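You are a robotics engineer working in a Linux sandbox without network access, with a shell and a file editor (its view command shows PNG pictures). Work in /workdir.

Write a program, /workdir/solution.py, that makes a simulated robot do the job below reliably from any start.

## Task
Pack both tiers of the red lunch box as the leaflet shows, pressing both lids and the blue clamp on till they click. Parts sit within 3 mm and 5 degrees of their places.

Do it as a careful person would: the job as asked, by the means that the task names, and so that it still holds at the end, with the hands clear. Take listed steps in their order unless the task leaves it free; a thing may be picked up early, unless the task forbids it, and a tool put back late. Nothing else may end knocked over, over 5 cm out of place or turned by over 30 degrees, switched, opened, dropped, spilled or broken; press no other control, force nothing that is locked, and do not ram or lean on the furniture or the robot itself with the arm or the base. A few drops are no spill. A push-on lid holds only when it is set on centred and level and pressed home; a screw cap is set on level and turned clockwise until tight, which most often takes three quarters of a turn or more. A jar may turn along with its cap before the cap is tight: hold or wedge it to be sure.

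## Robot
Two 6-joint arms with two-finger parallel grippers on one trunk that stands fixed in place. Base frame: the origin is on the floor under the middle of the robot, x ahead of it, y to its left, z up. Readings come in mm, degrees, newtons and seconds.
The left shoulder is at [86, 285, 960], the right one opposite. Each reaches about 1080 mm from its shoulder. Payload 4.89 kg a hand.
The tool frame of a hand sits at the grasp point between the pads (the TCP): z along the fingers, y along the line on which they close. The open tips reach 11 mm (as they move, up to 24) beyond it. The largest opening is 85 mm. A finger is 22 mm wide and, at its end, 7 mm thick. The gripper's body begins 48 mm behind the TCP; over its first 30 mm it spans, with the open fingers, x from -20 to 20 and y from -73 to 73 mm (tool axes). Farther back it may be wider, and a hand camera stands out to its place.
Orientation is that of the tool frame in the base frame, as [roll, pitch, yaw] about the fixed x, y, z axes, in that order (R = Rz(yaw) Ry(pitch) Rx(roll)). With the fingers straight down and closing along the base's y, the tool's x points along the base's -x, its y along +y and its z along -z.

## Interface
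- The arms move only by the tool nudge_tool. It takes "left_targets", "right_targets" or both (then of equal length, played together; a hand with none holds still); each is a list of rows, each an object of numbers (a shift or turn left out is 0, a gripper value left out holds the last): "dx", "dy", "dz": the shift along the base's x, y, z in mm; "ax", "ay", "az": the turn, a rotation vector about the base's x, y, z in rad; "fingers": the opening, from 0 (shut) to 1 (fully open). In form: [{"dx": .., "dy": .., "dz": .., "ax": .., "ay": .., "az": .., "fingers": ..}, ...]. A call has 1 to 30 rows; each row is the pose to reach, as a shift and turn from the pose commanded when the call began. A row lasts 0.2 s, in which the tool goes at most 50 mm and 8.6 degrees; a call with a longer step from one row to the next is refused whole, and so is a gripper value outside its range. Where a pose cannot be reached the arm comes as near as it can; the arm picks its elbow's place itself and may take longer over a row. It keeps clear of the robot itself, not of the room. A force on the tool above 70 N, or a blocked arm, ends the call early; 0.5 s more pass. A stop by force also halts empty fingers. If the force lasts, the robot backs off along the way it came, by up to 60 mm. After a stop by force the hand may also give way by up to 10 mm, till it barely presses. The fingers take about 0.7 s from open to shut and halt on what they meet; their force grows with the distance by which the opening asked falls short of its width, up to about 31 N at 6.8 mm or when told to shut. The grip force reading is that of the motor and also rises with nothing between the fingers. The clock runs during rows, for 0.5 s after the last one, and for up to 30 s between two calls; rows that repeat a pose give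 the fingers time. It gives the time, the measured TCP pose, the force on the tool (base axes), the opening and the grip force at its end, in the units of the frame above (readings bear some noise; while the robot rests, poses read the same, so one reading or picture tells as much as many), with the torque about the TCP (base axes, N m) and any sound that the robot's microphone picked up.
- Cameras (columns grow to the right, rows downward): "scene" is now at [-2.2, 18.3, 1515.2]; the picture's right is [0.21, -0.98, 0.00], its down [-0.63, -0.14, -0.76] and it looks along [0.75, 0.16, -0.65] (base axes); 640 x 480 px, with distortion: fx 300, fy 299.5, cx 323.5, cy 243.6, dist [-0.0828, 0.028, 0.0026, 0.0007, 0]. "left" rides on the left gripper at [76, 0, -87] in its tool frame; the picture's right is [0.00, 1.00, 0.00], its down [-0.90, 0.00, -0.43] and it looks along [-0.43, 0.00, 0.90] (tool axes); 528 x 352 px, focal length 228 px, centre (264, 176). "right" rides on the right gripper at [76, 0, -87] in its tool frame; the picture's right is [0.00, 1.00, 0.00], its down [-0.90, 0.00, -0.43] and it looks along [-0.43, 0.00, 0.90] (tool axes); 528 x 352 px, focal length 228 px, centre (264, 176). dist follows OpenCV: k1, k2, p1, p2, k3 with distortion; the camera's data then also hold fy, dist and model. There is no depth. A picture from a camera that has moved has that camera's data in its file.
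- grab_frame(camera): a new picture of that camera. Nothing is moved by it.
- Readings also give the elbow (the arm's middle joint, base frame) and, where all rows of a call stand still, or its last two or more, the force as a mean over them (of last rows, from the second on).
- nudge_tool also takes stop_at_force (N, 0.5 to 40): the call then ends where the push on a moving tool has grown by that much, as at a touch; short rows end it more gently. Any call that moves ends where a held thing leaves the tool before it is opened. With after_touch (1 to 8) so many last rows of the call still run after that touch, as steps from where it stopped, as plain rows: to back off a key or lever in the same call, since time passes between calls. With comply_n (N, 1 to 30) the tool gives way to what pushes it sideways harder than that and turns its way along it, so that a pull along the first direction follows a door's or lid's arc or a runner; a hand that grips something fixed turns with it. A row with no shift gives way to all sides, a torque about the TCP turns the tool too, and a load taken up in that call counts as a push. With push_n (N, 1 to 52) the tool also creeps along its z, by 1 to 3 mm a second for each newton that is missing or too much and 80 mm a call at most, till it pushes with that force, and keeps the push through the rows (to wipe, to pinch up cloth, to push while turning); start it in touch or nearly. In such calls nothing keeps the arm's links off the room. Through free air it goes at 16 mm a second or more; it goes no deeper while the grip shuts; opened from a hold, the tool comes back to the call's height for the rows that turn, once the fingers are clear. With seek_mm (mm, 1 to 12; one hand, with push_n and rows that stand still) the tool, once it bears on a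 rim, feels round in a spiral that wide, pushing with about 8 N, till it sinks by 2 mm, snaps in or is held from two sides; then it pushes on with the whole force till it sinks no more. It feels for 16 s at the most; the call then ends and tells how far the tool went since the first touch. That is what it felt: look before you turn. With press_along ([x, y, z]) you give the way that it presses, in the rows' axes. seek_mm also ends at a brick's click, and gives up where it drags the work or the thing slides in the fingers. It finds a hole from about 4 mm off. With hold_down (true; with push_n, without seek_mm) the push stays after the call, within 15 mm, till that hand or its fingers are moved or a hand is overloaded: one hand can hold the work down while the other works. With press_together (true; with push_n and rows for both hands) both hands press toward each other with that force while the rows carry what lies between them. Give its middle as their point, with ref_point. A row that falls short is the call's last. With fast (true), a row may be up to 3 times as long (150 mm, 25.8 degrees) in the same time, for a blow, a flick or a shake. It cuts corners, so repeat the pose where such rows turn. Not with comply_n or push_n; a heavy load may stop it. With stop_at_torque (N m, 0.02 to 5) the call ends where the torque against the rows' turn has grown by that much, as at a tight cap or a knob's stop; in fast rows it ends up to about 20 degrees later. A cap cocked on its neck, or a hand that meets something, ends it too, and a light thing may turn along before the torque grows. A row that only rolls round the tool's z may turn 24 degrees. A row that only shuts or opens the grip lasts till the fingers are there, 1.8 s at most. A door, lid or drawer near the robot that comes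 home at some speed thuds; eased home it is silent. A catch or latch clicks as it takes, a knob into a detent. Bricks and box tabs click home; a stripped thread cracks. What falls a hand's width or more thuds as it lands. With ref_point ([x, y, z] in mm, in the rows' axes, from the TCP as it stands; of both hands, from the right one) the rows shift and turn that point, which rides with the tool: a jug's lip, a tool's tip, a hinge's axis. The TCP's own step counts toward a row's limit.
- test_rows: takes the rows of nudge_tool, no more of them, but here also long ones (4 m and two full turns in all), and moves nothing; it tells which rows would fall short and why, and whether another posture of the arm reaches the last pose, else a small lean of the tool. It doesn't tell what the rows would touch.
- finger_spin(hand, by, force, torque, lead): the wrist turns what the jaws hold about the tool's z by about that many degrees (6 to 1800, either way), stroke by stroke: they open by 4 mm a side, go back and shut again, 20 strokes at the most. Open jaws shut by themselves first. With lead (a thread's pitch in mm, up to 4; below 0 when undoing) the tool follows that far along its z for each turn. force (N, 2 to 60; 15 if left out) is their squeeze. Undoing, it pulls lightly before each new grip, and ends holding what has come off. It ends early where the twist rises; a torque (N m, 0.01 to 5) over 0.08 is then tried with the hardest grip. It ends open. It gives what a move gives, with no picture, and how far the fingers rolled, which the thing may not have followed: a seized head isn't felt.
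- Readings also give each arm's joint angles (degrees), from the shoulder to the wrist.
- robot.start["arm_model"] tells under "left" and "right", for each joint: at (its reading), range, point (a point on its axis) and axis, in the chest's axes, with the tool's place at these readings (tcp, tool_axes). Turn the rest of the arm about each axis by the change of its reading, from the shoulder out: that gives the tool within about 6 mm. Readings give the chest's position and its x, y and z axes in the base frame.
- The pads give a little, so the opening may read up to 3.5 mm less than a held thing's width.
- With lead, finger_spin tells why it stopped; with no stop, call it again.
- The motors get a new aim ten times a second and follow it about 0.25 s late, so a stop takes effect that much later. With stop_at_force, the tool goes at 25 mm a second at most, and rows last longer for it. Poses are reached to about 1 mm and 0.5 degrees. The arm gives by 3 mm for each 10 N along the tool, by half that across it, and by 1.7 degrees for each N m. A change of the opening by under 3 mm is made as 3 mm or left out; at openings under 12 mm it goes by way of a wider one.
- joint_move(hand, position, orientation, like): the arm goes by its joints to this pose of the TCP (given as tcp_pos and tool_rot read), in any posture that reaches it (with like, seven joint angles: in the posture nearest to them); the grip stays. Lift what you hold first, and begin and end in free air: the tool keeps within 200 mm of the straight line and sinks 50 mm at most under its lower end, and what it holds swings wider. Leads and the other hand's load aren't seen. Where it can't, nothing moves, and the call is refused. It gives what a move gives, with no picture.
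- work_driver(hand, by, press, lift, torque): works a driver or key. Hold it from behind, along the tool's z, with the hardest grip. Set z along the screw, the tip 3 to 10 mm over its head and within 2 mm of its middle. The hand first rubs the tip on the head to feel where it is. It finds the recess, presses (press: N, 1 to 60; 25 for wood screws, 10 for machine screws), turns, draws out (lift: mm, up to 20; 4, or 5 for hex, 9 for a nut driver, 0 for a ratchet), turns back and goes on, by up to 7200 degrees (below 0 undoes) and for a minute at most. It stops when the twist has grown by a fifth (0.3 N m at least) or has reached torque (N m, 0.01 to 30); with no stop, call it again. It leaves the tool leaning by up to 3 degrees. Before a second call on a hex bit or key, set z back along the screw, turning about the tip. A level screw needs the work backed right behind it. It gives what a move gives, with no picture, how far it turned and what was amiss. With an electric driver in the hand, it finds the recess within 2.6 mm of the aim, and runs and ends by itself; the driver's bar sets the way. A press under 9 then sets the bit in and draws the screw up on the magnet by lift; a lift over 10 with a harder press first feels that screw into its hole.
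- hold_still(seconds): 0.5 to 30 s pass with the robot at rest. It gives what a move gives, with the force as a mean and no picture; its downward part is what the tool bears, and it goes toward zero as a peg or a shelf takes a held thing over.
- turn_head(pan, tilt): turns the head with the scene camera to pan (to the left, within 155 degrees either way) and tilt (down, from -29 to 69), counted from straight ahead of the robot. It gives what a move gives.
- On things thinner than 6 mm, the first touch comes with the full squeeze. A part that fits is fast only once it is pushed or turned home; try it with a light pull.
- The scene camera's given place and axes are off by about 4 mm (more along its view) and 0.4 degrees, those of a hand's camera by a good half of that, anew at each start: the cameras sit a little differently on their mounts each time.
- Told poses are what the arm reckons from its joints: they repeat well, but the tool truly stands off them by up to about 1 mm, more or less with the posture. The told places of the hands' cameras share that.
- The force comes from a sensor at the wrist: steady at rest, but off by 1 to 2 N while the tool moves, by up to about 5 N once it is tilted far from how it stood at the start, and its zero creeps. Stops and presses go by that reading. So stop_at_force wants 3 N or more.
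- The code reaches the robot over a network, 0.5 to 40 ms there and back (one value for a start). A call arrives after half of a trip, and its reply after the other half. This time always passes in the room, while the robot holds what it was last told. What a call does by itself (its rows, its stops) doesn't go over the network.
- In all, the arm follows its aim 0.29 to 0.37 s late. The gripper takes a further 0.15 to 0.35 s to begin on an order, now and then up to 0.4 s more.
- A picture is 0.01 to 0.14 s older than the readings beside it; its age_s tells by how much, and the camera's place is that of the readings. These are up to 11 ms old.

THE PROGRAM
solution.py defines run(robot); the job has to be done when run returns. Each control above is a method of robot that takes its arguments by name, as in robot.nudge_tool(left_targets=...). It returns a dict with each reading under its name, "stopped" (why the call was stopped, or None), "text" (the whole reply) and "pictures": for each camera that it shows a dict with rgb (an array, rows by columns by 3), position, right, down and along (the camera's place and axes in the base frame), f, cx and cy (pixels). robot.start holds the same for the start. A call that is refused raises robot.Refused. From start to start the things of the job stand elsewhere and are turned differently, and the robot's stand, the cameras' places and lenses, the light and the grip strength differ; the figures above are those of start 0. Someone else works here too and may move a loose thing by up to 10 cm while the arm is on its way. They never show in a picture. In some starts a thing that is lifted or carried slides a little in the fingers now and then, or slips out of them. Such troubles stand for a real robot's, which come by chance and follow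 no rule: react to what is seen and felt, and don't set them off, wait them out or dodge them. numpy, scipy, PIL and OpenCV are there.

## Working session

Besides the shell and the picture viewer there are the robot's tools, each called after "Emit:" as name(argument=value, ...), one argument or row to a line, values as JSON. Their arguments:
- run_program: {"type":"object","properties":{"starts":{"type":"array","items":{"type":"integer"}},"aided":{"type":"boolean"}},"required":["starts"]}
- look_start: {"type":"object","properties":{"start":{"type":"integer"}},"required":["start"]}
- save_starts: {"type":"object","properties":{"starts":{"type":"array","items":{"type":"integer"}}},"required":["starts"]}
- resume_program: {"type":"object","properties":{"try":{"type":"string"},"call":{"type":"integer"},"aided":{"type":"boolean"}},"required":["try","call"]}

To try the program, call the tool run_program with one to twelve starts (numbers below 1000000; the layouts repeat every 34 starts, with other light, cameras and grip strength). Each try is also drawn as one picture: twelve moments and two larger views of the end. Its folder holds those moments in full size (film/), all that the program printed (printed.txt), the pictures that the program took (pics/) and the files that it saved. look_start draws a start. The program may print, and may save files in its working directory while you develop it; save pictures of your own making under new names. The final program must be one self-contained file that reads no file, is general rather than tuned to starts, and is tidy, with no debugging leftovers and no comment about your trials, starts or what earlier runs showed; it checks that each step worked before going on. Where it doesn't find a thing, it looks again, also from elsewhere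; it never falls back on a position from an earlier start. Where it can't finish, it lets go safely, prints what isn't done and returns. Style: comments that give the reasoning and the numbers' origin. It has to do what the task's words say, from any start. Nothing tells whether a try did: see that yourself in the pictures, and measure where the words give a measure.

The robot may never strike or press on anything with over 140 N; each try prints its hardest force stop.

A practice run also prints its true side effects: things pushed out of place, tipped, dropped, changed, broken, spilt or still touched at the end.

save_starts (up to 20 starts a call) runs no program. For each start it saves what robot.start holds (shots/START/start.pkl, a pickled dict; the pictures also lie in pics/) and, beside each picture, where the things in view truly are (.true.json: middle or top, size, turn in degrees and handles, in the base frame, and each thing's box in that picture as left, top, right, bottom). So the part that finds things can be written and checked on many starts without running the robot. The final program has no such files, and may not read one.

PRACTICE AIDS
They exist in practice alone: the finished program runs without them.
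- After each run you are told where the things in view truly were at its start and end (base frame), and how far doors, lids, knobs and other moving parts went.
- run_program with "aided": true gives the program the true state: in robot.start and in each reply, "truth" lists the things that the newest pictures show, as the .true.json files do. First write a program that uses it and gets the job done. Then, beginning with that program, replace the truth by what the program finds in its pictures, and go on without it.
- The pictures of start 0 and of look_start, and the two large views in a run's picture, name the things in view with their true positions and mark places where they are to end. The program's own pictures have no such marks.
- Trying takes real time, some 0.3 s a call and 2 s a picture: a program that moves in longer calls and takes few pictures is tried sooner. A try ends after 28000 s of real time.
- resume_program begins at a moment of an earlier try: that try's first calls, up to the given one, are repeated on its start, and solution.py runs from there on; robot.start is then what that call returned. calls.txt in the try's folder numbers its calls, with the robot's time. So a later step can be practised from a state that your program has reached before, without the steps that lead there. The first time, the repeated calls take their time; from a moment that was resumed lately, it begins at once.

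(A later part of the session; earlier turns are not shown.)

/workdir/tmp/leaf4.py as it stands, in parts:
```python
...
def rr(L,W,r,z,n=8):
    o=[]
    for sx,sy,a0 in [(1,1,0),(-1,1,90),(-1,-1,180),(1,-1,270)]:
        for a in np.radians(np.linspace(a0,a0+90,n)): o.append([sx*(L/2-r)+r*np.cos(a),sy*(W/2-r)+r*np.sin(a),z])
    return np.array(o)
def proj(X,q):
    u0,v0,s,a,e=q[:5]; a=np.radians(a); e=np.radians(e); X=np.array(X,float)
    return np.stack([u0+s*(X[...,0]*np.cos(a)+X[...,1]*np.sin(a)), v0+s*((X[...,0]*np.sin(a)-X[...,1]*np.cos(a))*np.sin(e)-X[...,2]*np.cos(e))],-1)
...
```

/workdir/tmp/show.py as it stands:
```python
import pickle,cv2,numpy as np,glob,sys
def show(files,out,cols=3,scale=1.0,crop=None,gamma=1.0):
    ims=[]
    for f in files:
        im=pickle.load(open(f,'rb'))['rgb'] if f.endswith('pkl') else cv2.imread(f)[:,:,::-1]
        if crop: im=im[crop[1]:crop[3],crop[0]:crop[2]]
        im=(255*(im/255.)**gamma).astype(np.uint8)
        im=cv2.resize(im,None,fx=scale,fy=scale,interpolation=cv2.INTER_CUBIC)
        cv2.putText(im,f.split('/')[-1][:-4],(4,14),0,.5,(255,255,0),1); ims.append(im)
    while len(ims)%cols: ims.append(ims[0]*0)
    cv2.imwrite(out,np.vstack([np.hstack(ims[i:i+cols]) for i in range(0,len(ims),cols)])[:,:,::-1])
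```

View /workdir/tmp/a.png

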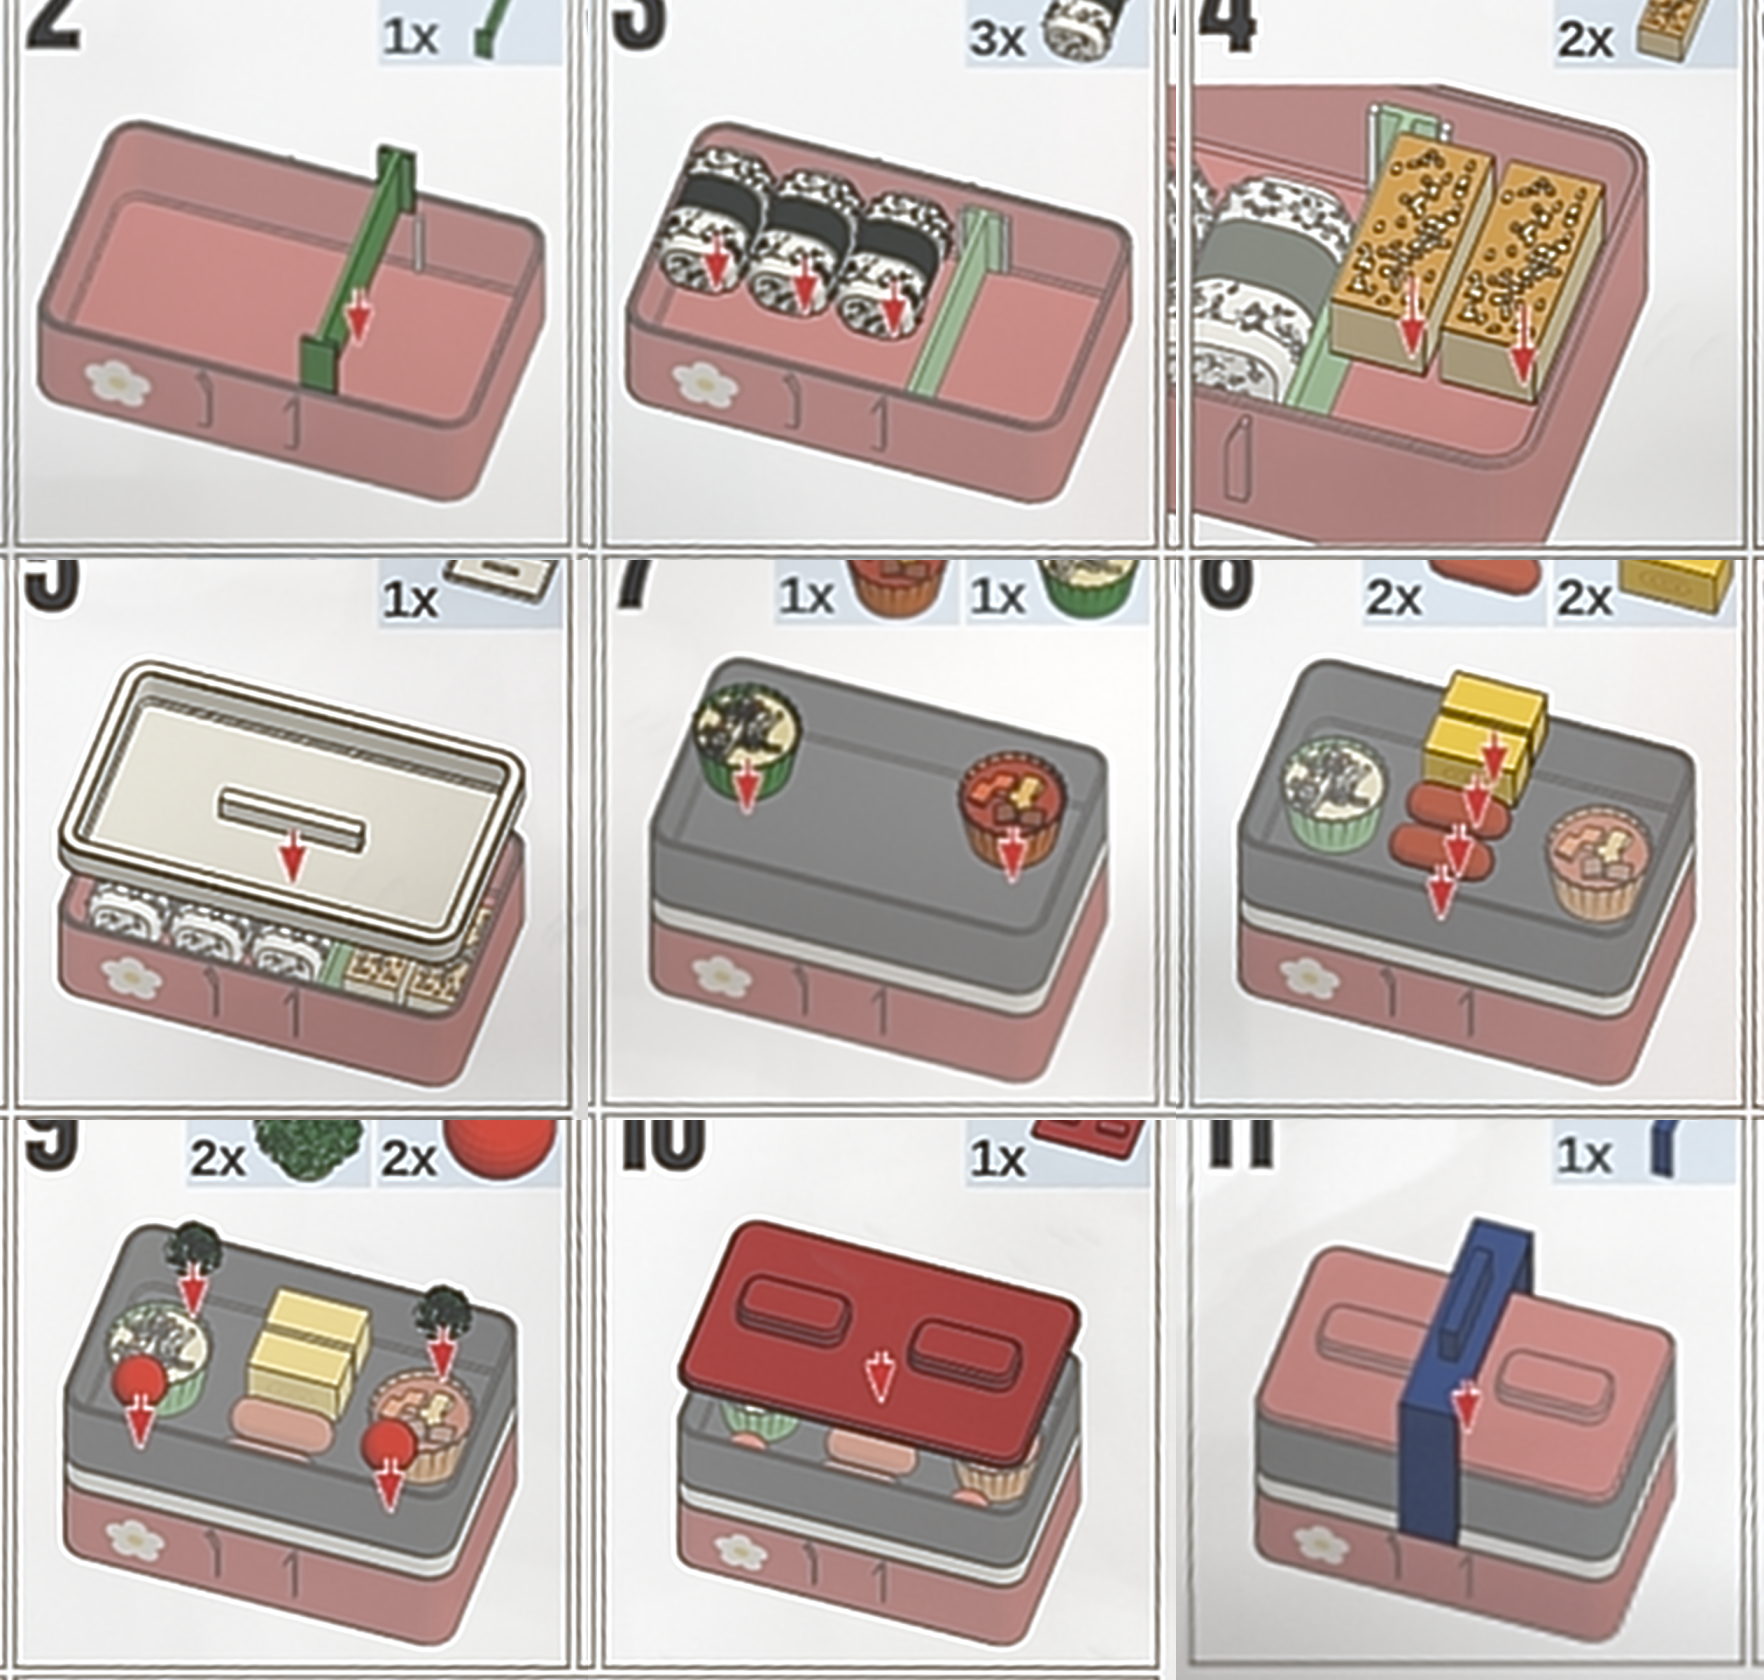

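```bash
cd /workdir; cat > tmp/leaf5.py <<'E'
import sys; sys.path.insert(0,'tmp')
from leaf4 import *
Q={1:(415.3,597.2,3.83),2:(416.2,595.7,3.79),3:(415.5,598.5,3.78),7:(415.4,649.2,3.41),8:(414.8,650.8,3.41),9:(414.6,655.0,3.38)}
def bx(c,s):
    return np.array([[c[0]+a*s[0]/2,c[1]+b*s[1]/2,c[2]+d*s[2]] for a in(-1,1) for b in(-1,1) for d in(0,1)])
def circ(c,r,z): 
    t=np.linspace(0,2*np.pi,40); return np.c_[c[0]+r*np.cos(t),c[1]+r*np.sin(t),t*0+z]
def ov(n,loops,q=None,S=2,boxes=()):
    im=cv2.resize(cv2.imread(f'tmp/panel{n}.png'),None,fx=S,fy=S,interpolation=cv2.INTER_CUBIC)
    q=q if q is not None else list(Q[n])+[18,52]
    for L in loops:
        u=(proj(L,q)+.5)*S-.5; h=cv2.convexHull((u*16).astype(np.int32)); cv2.polylines(im,[h],True,(255,255,0),1,cv2.LINE_AA,4)
    for B in boxes:
        u=((proj(B,q)+.5)*S-.5)*16
        for i in range(8):
            for j in (1,2,4):
                if not i&j: cv2.line(im,tuple(u[i].astype(int)),tuple(u[i+j].astype(int)),(255,0,255),1,cv2.LINE_AA,4)
    return im
if __name__=='__main__':
    fl=63.5
    a=ov(8,[rr(172,104,12,99.6),rr(172,104,12,0),rr(166,98,9,fl),circ((-58,0),23,fl+27),circ((58,0),23,fl+27),circ((-58,0),17,fl),circ((58,0),17,fl)],boxes=[bx((0,y,fl+36),(40,20,24)) for y in (36,14)]+[bx((0,y,fl+36),(44,19,18)) for y in (-12,-34)])
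    cv2.imwrite('tmp/a.png',a[400:1800,:])
    a=ov(9,[rr(172,104,12,99.6),rr(172,104,12,0),rr(166,98,9,fl),circ((-58,0),23,fl+27),circ((58,0),23,fl+27),circ((-58,0),17,fl),circ((58,0),17,fl)],boxes=[bx((0,y,fl),(40,20,24)) for y in (36,14)]+[bx((0,y,fl),(44,19,18)) for y in (-12,-34)])
    cv2.imwrite('tmp/b.png',a[400:1800,:])
E
python tmp/leaf5.py
```

```text
(no output)
```

View /workdir/tmp/a.png

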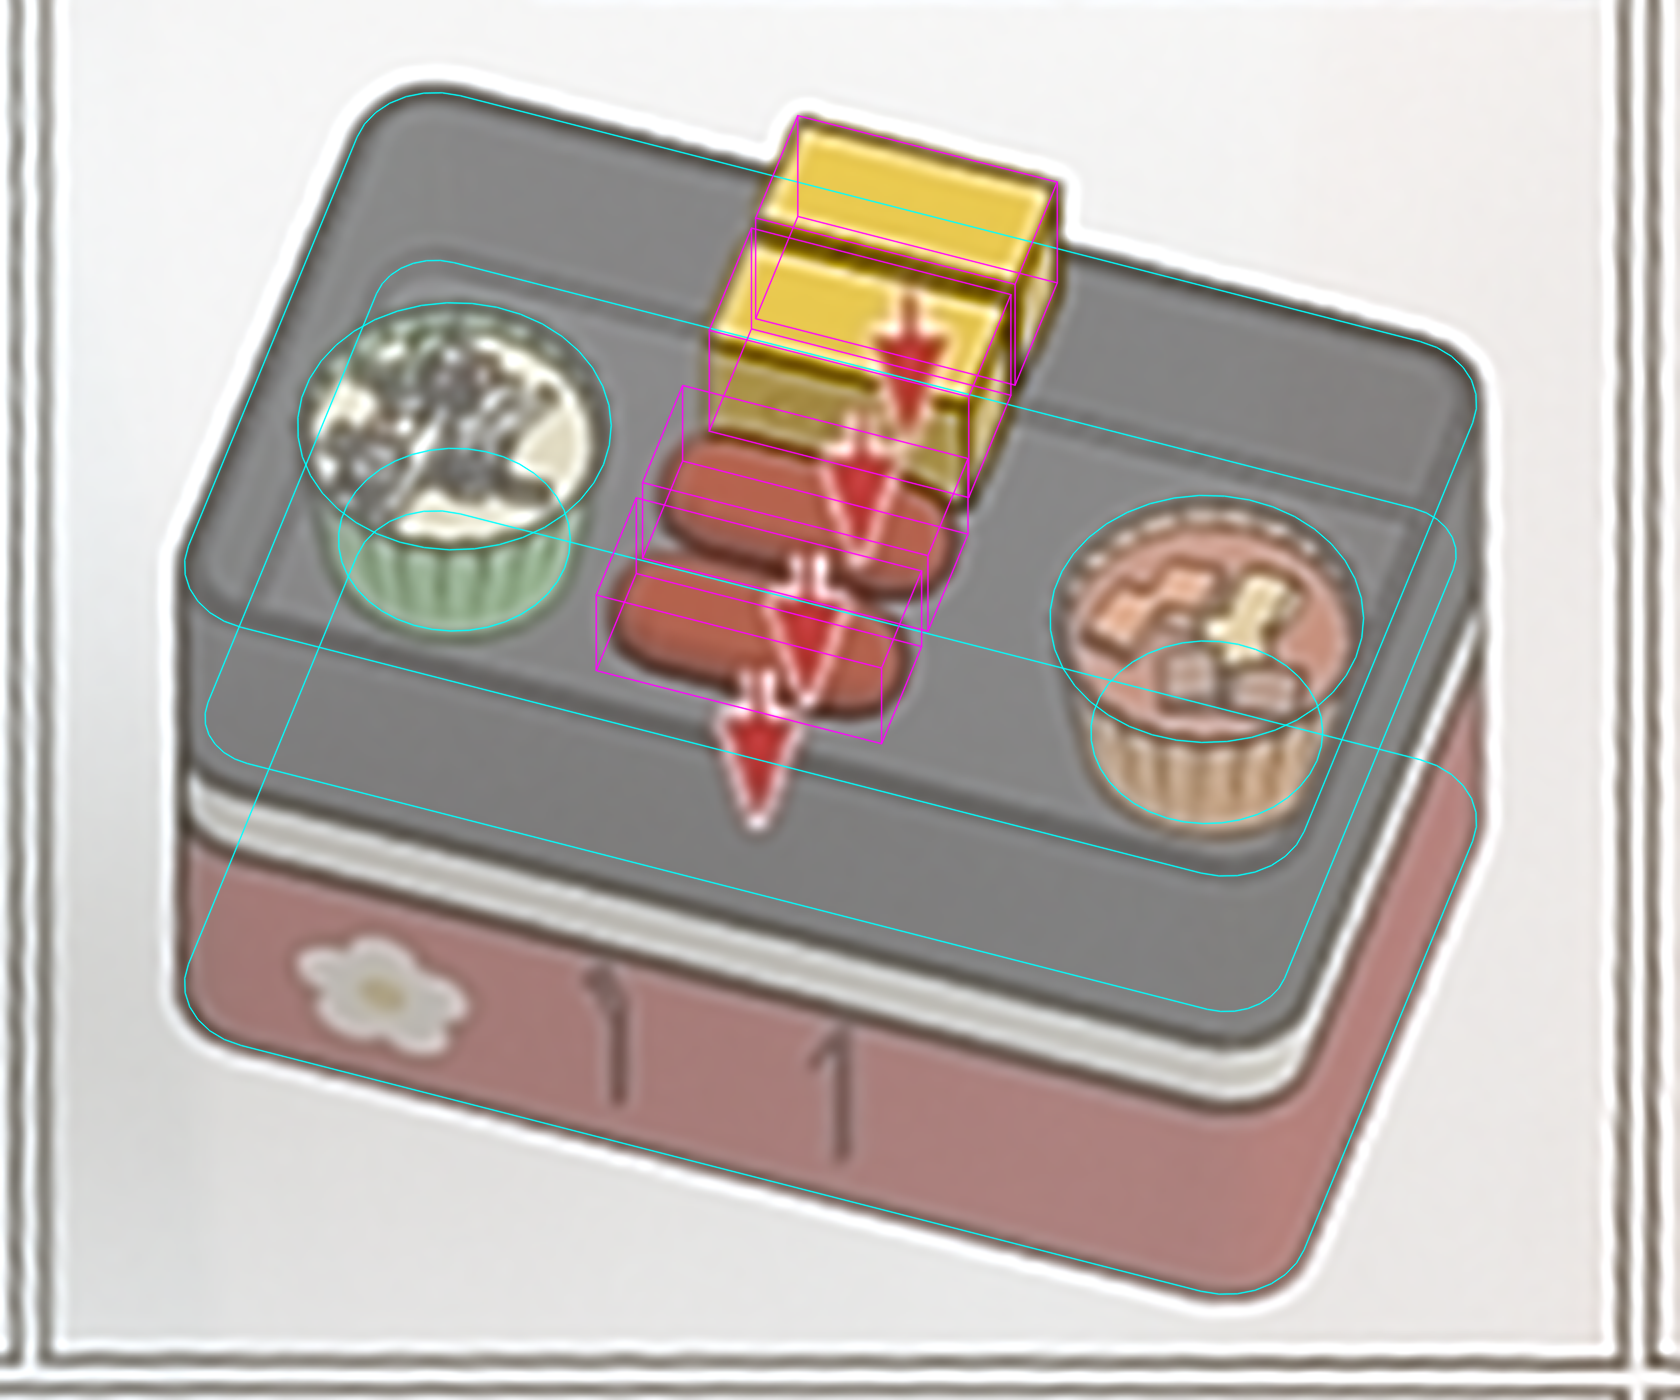

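View /workdir/tmp/b.png

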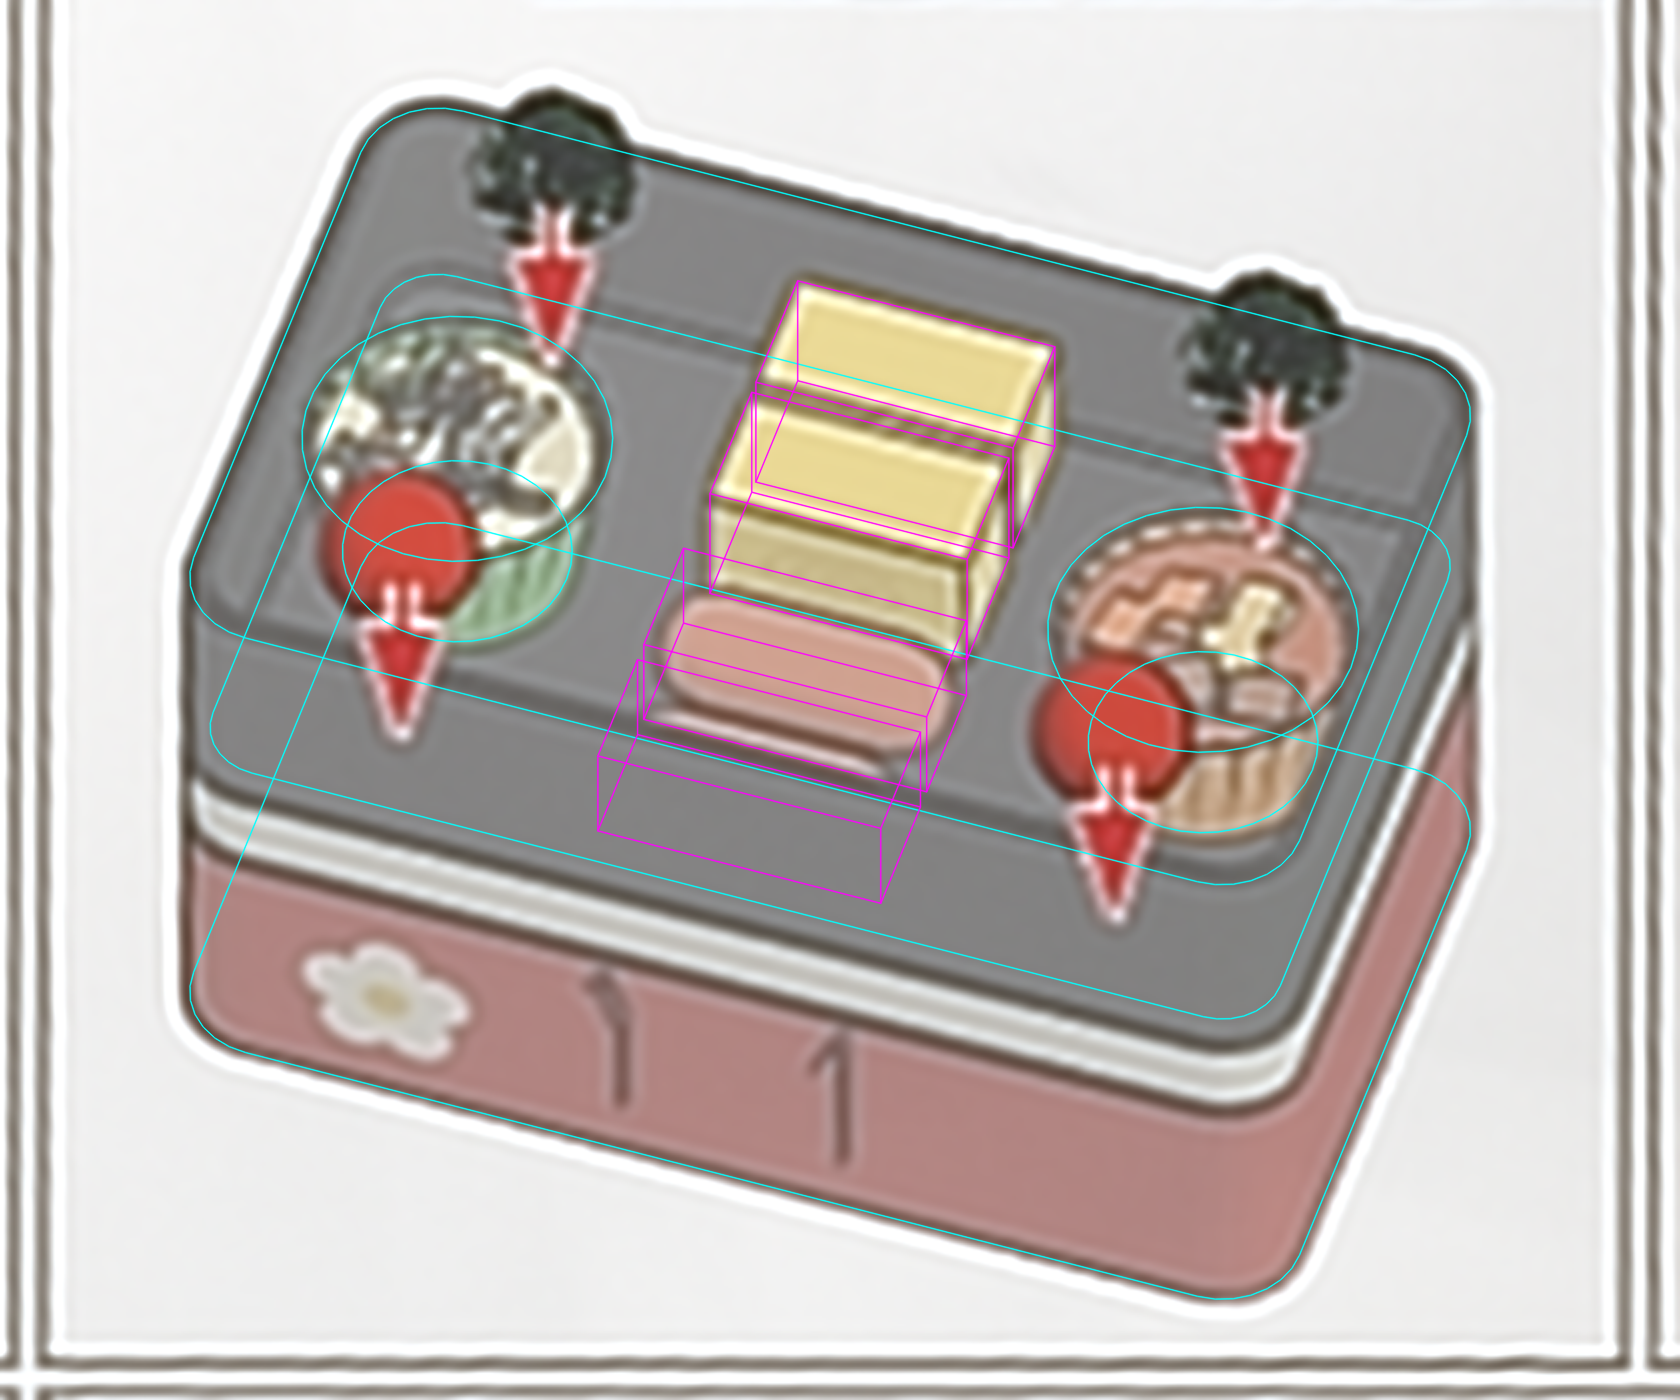

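```bash
cd /workdir; ls runs/006_start28 runs/007_start28 | tr '\n' ' '; python -c "
import sys,glob; sys.path.insert(0,'tmp')
from show import show
show(sorted(glob.glob('runs/006_start28/stew_*.pkl'))[:6],'tmp/a.png',2,1.7,gamma=.8)
"
```

```text
runs/006_start28: box_-100_25.pkl box_-20_30.pkl box_0_55.pkl box_130_25.pkl box_70_50.pkl box_80_25.pkl calls.txt clamp_-100_25.pkl clamp_-20_30.pkl clamp_130_25.pkl clamp_70_50.pkl clamp_80_25.pkl div_-100_25.pkl div_-20_30.pkl div_130_25.pkl div_70_50.pkl div_80_25.pkl film film.png pics printed.txt red_-100_25.pkl red_-20_30.pkl red_-20_5.pkl red_0_55.pkl red_130_25.pkl red_70_50.pkl red_80_25.pkl roll_-130_25.pkl roll_-70_50.pkl roll_-80_25.pkl roll_0_55.pkl roll_100_25.pkl roll_20_30.pkl roll_20_5.pkl solution.py stew_-130_25.pkl stew_-70_50.pkl stew_-80_25.pkl stew_0_55.pkl stew_100_25.pkl stew_20_30.pkl tier_-100_25.pkl tier_-20_30.pkl tier_-20_5.pkl tier_0_55.pkl tier_130_25.pkl tier_70_50.pkl tier_80_25.pkl white_-100_25.pkl white_-20_30.pkl white_-20_5.pkl white_0_55.pkl white_130_25.pkl white_70_50.pkl white_80_25.pkl  runs/007_start28: after_cup.pkl after_finger.pkl after_roll.pkl after_sausage.pkl after_slice.pkl after_tomato.pkl calls.txt film film.png held_cup.pkl held_finger.pkl held_roll.pkl held_sausage.pkl held_slice.pkl held_tomato.pkl pics printed.txt solution.py 
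```

View /workdir/tmp/a.png

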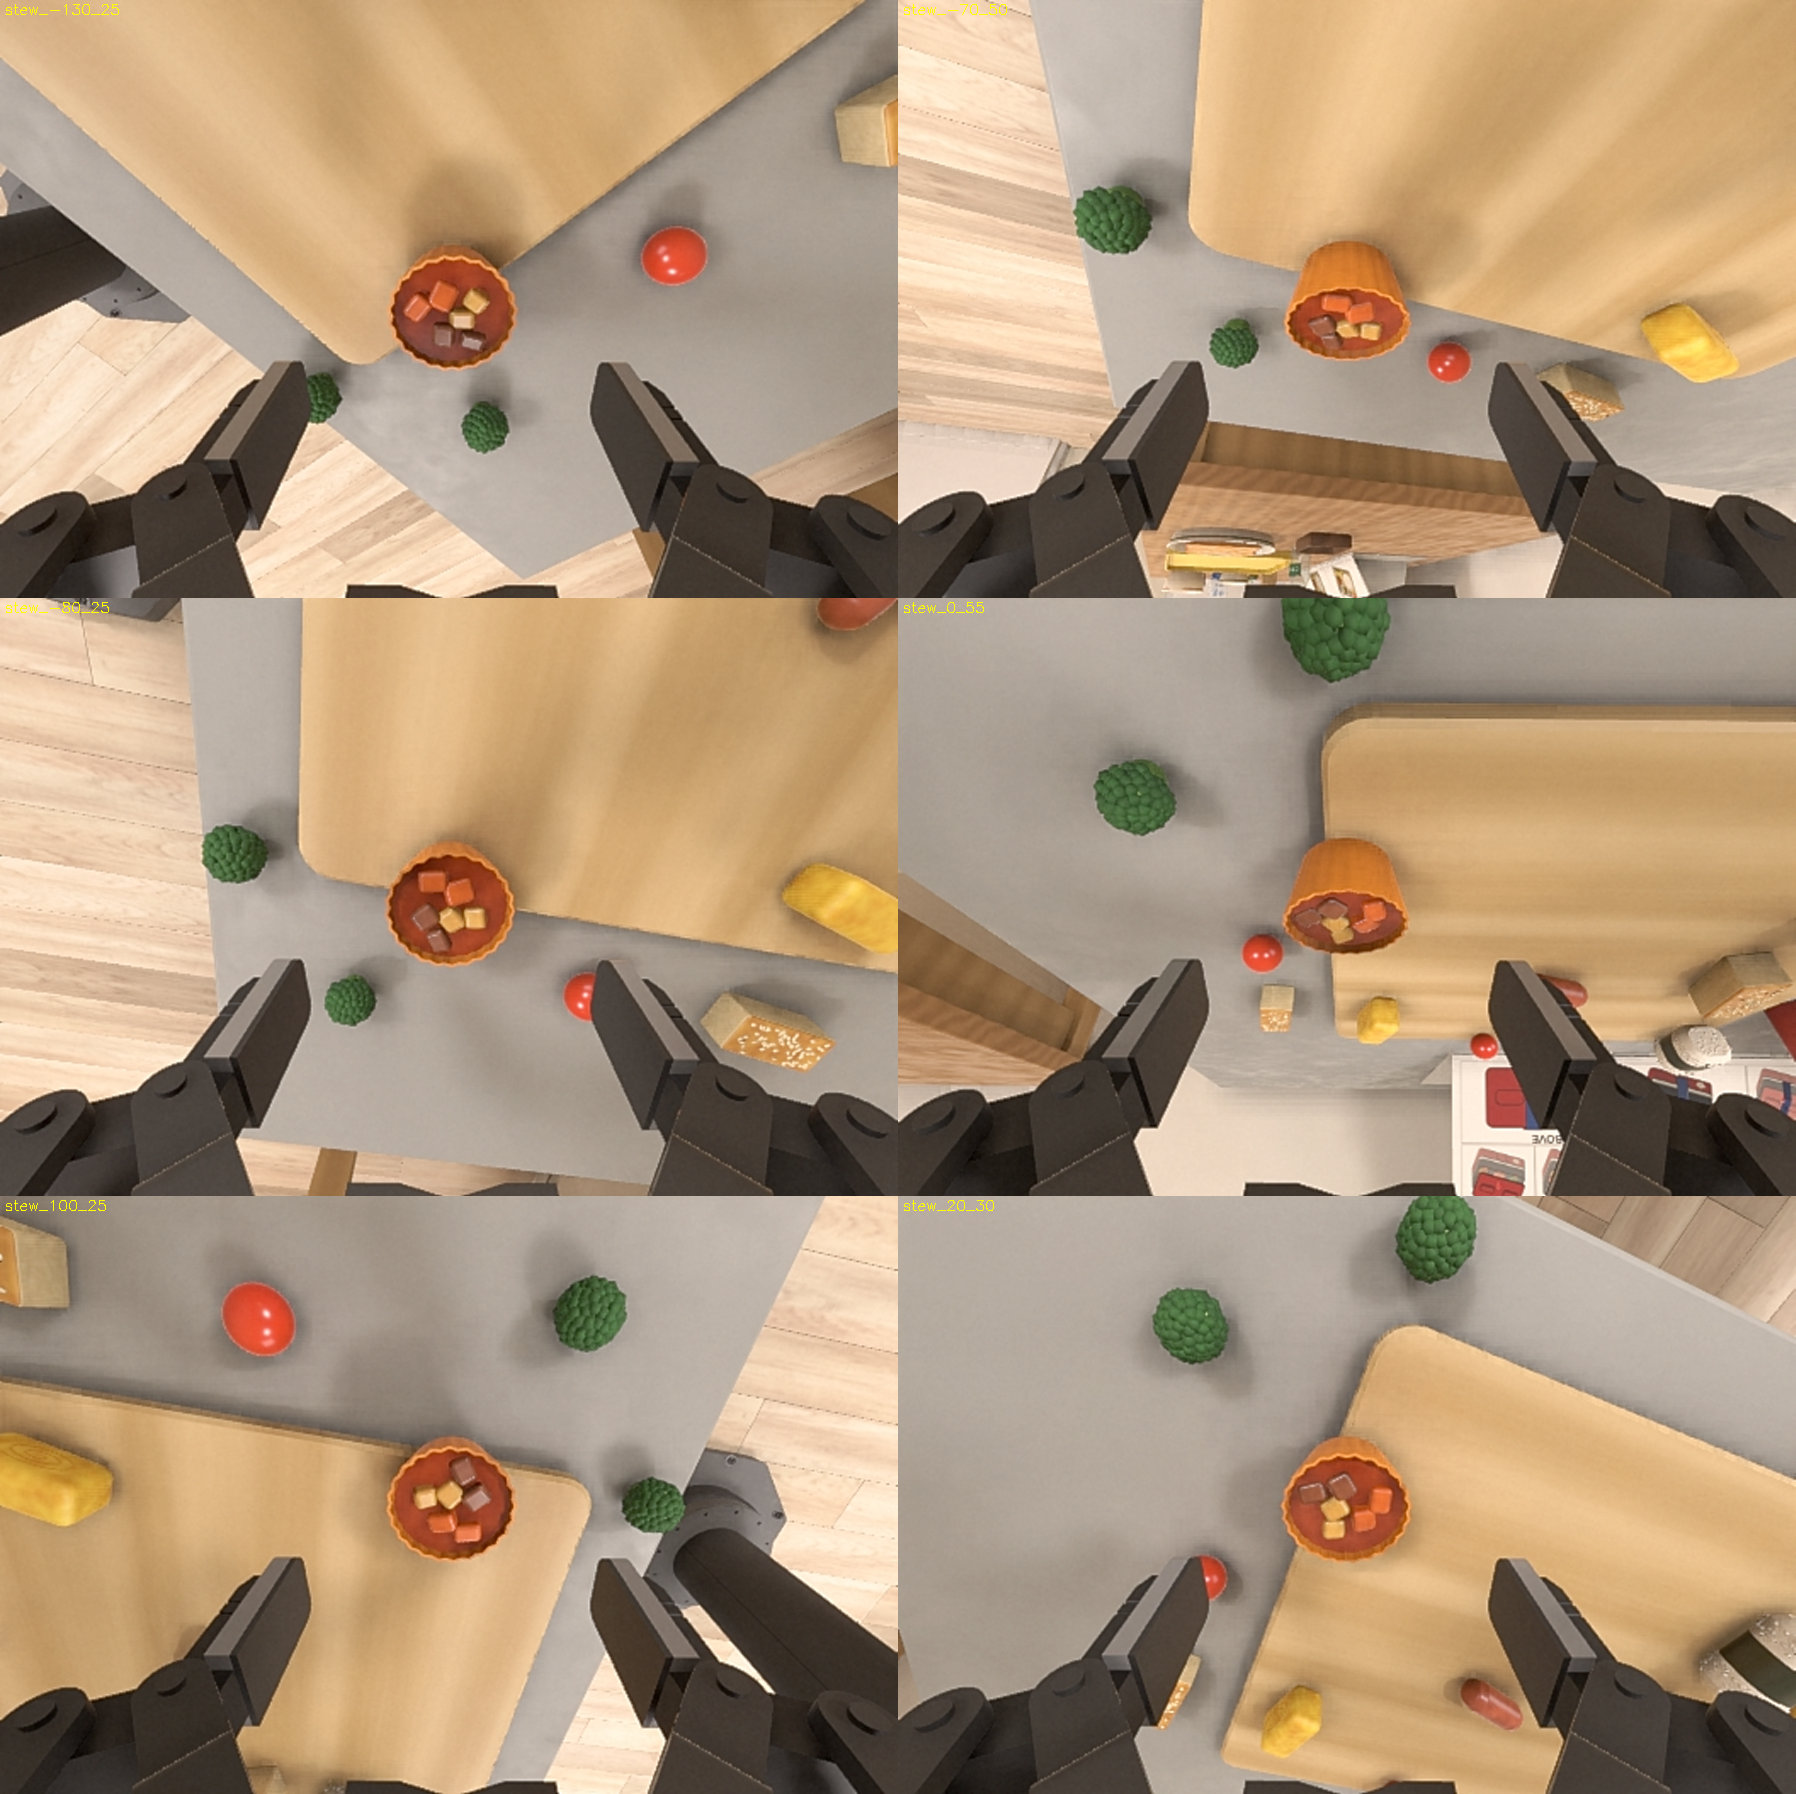

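```bash
cd /workdir; python -c "
import cv2,numpy as np
ims=[cv2.imread(f'tmp/panel{n}.png') for n in (12,13)]
a=np.hstack(ims)
ims=[cv2.imread(f'tmp/panel{n}.png') for n in (4,5)]
b=np.hstack(ims); b=np.pad(b,((0,0),(0,a.shape[1]-b.shape[1]),(0,0)))
cv2.imwrite('tmp/a.png',cv2.resize(np.vstack([a,b]),None,fx=.75,fy=.75,interpolation=cv2.INTER_AREA))
"
```

```text
(no output)
```

View /workdir/tmp/a.png

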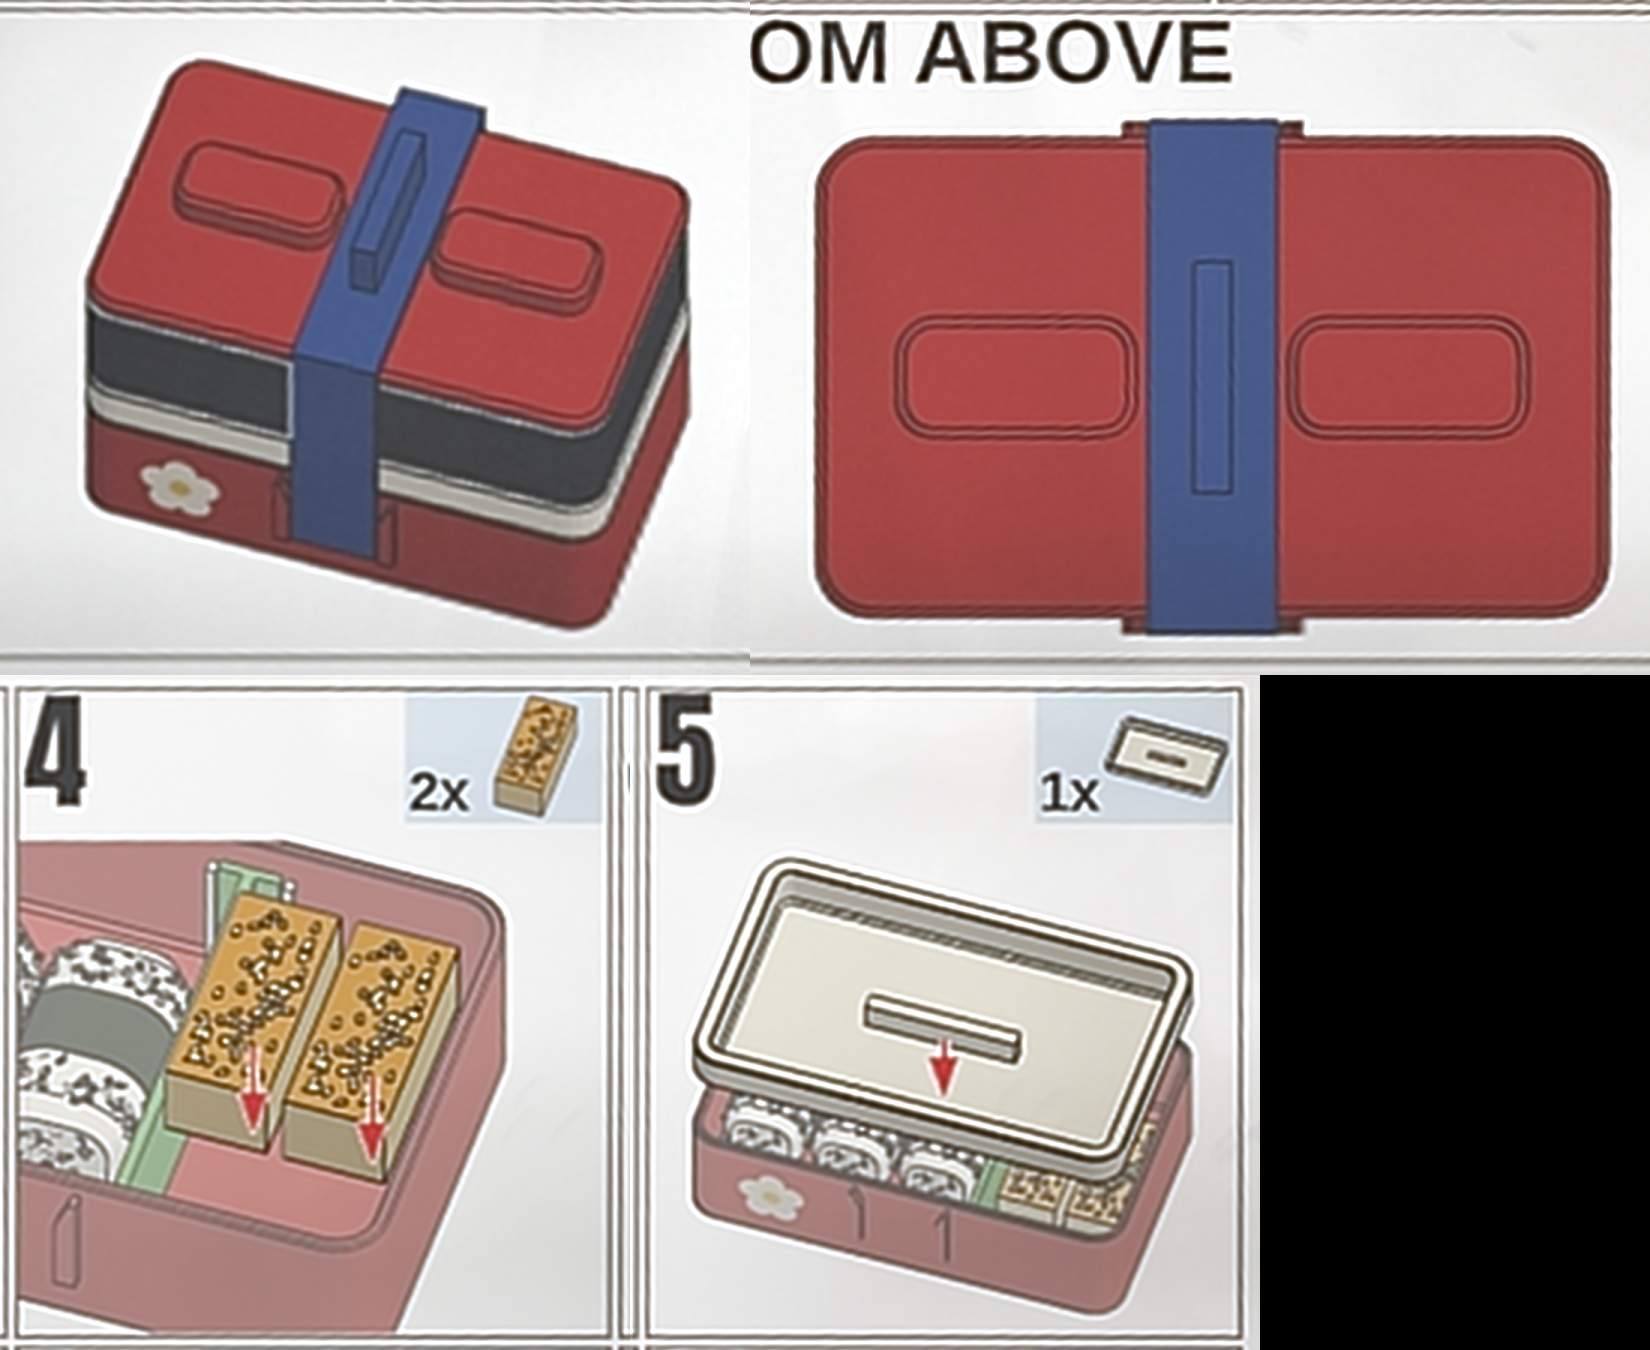

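```bash
cd /workdir; cat > tmp/leaf6.py <<'E'
import sys; sys.path.insert(0,'tmp')
from leaf5 import *
def seg(a,b,n=30): return np.linspace(a,b,n)
def dark(n,sg):
    g=cv2.imread(f'tmp/panel{n}.png').astype(float).mean(2); g=np.log(g+20)
    return cv2.GaussianBlur(g,(0,0),sg)-cv2.GaussianBlur(g,(0,0),sg*1.6)
def lf(n,fn,x0,st,sgs=(5,3,2)):
    x=np.array(x0,float)
    for sg in sgs:
        G=dark(n,sg)
        def f(x):
            h=fn(x); return map_coordinates(G,[h[:,1],h[:,0]],order=1).mean()
        x=minimize(f,x,method='Nelder-Mead',options=dict(maxiter=3000,xatol=1e-3,initial_simplex=np.vstack([x,x+np.diag(st)]))).x
    return x
def q(n): return list(Q[n])+[18,52]
def dense(L,m=200):
    h=np.vstack([L,L[:1]]); d=np.r_[0,np.cumsum(np.linalg.norm(np.diff(h,axis=0),axis=1))]; t=np.linspace(0,d[-1],m)
    return np.c_[[np.interp(t,d,h[:,i]) for i in range(3)]].T
def rect(c,s,z): return dense(np.array([[c[0]+a*s[0]/2,c[1]+b*s[1]/2,z] for a,b in((-1,-1),(1,-1),(1,1),(-1,1))]))
if __name__=='__main__':
    # panel 5,10: lower silhouette
    low=dense(rr(172,104,12,0),400); low=low[(low[:,1]<-39)&(low[:,0]>-80)|(low[:,0]>84)&(low[:,1]<40)]
    def lowsil(x,H=40):
        qq=[x[0],x[1],x[2],18,52]; P=proj(dense(rr(172,104,12,0),600),qq); l=P[P[:,0].argmin()]; r=P[P[:,0].argmax()]
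        return np.vstack([proj(low,qq),seg(l,l-[0,H*x[2]*.61],60),seg(r,r-[0,H*x[2]*.61],60)])
    for n,x0 in [(2,Q[2]),(3,Q[3]),(5,(416,655,3.6)),(7,Q[7]),(8,Q[8]),(9,Q[9]),(10,(415,675,3.15)),(11,(415,665,3.3))]:
        x=lf(n,lowsil,x0,[4,4,.05],(10,5,3,2)); print(n,x.round(3)); Q[n]=tuple(x)
    pickle.dump(Q,open('tmp/Q.pkl','wb'))
    for n in (7,8,9):
        x=lf(n,lambda x:proj(dense(rr(172,104,12,x[0]))[5:75],q(n)),[99.6],[1]); print(n,'back rim z',x)
    for n,z in ((8,63.5+36+24),(9,63.5+24)):
      for y in (36,14):
        x=lf(n,lambda x:proj(rect(x[:2],x[2:],z),q(n)),[0,y,40,20],[1,1,1,1],(3,2)); print(n,'omelette',x.round(2))
    for n,z in ((7,63.5+36+27),(8,63.5+27),(9,63.5+27)):
      for X in (-58,58):
        x=lf(n,lambda x:proj(circ(x[:2],x[2],z),q(n))[:21],[X,0,22.5],[1,1,1],(3,2)); 
        y=lf(n,lambda x:proj(circ(x[:2],x[2],z-27),q(n))[22:],[X,0,17.5],[1,1,1],(3,2)); print(n,'cup',x.round(2),y.round(2))
    for X in (-52,52):
        def ball(x,z): 
            c=proj([x[0],x[1],z],q(9)); t=np.linspace(-.8,np.pi+.8,60); return c+x[2]*Q[9][2]*np.c_[np.cos(t),-np.sin(t)*.985]
        print('tomato',lf(9,lambda x:ball(x,63.5+36+11),[X*.9,-36,12],[1,1,1],(5,3,2)).round(2))
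    ims=[ov(3,[rr(172,104,12,46)],q(3),boxes=[bx((x,0,3+36),(32,52,30)) for x in (-65,-30,5)]+[bx((26,0,3),(14,97,34))])[400:1600],
     ov(5,[rr(172,104,12,46)],q(5),boxes=[bx((x,0,3),(32,52,30)) for x in (-65,-30,5)]+[bx((x,0,3),(23,52,20)) for x in (42,68)])[900:1750]]
    cv2.imwrite('tmp/a.png',np.vstack(ims))
E
python tmp/leaf6.py
```

```text
2 [415.992 595.143   3.792]
3 [415.269 598.2     3.784]
5 [421.613 653.812   3.407]
7 [414.809 647.603   3.42 ]
8 [414.493 650.618   3.417]
9 [413.993 653.355   3.39 ]
10 [415.244 675.422   3.013]
11 [422.358 660.718   3.236]
7 back rim z [98.54335937]
8 back rim z [99.12832031]
9 back rim z [98.82460937]
8 omelette [ 0.74 34.72 40.46 20.42]
8 omelette [ 0.59 13.04 41.06 22.83]
9 omelette [ 0.41 35.71 41.09 20.72]
9 omelette [ 0.48 12.23 41.12 20.28]
7 cup [-54.92  -1.16  19.25] [-57.09  -1.47  17.58]
7 cup [59.14 -1.05 21.36] [59.57 -1.8  17.57]
8 cup [-58.06   0.07  21.94] [-57.93   0.18  18.94]
8 cup [58.45 -0.4  21.97] [58.98 -0.68 18.65]
9 cup [-5.786e+01  5.000e-02  2.168e+01] [-57.93  -0.31  18.95]
9 cup [58.49 -0.32 21.91] [58.77 -0.8  18.55]
tomato [-39.06 -29.93   6.42]
tomato [ 43.62 -36.92  12.18]
```

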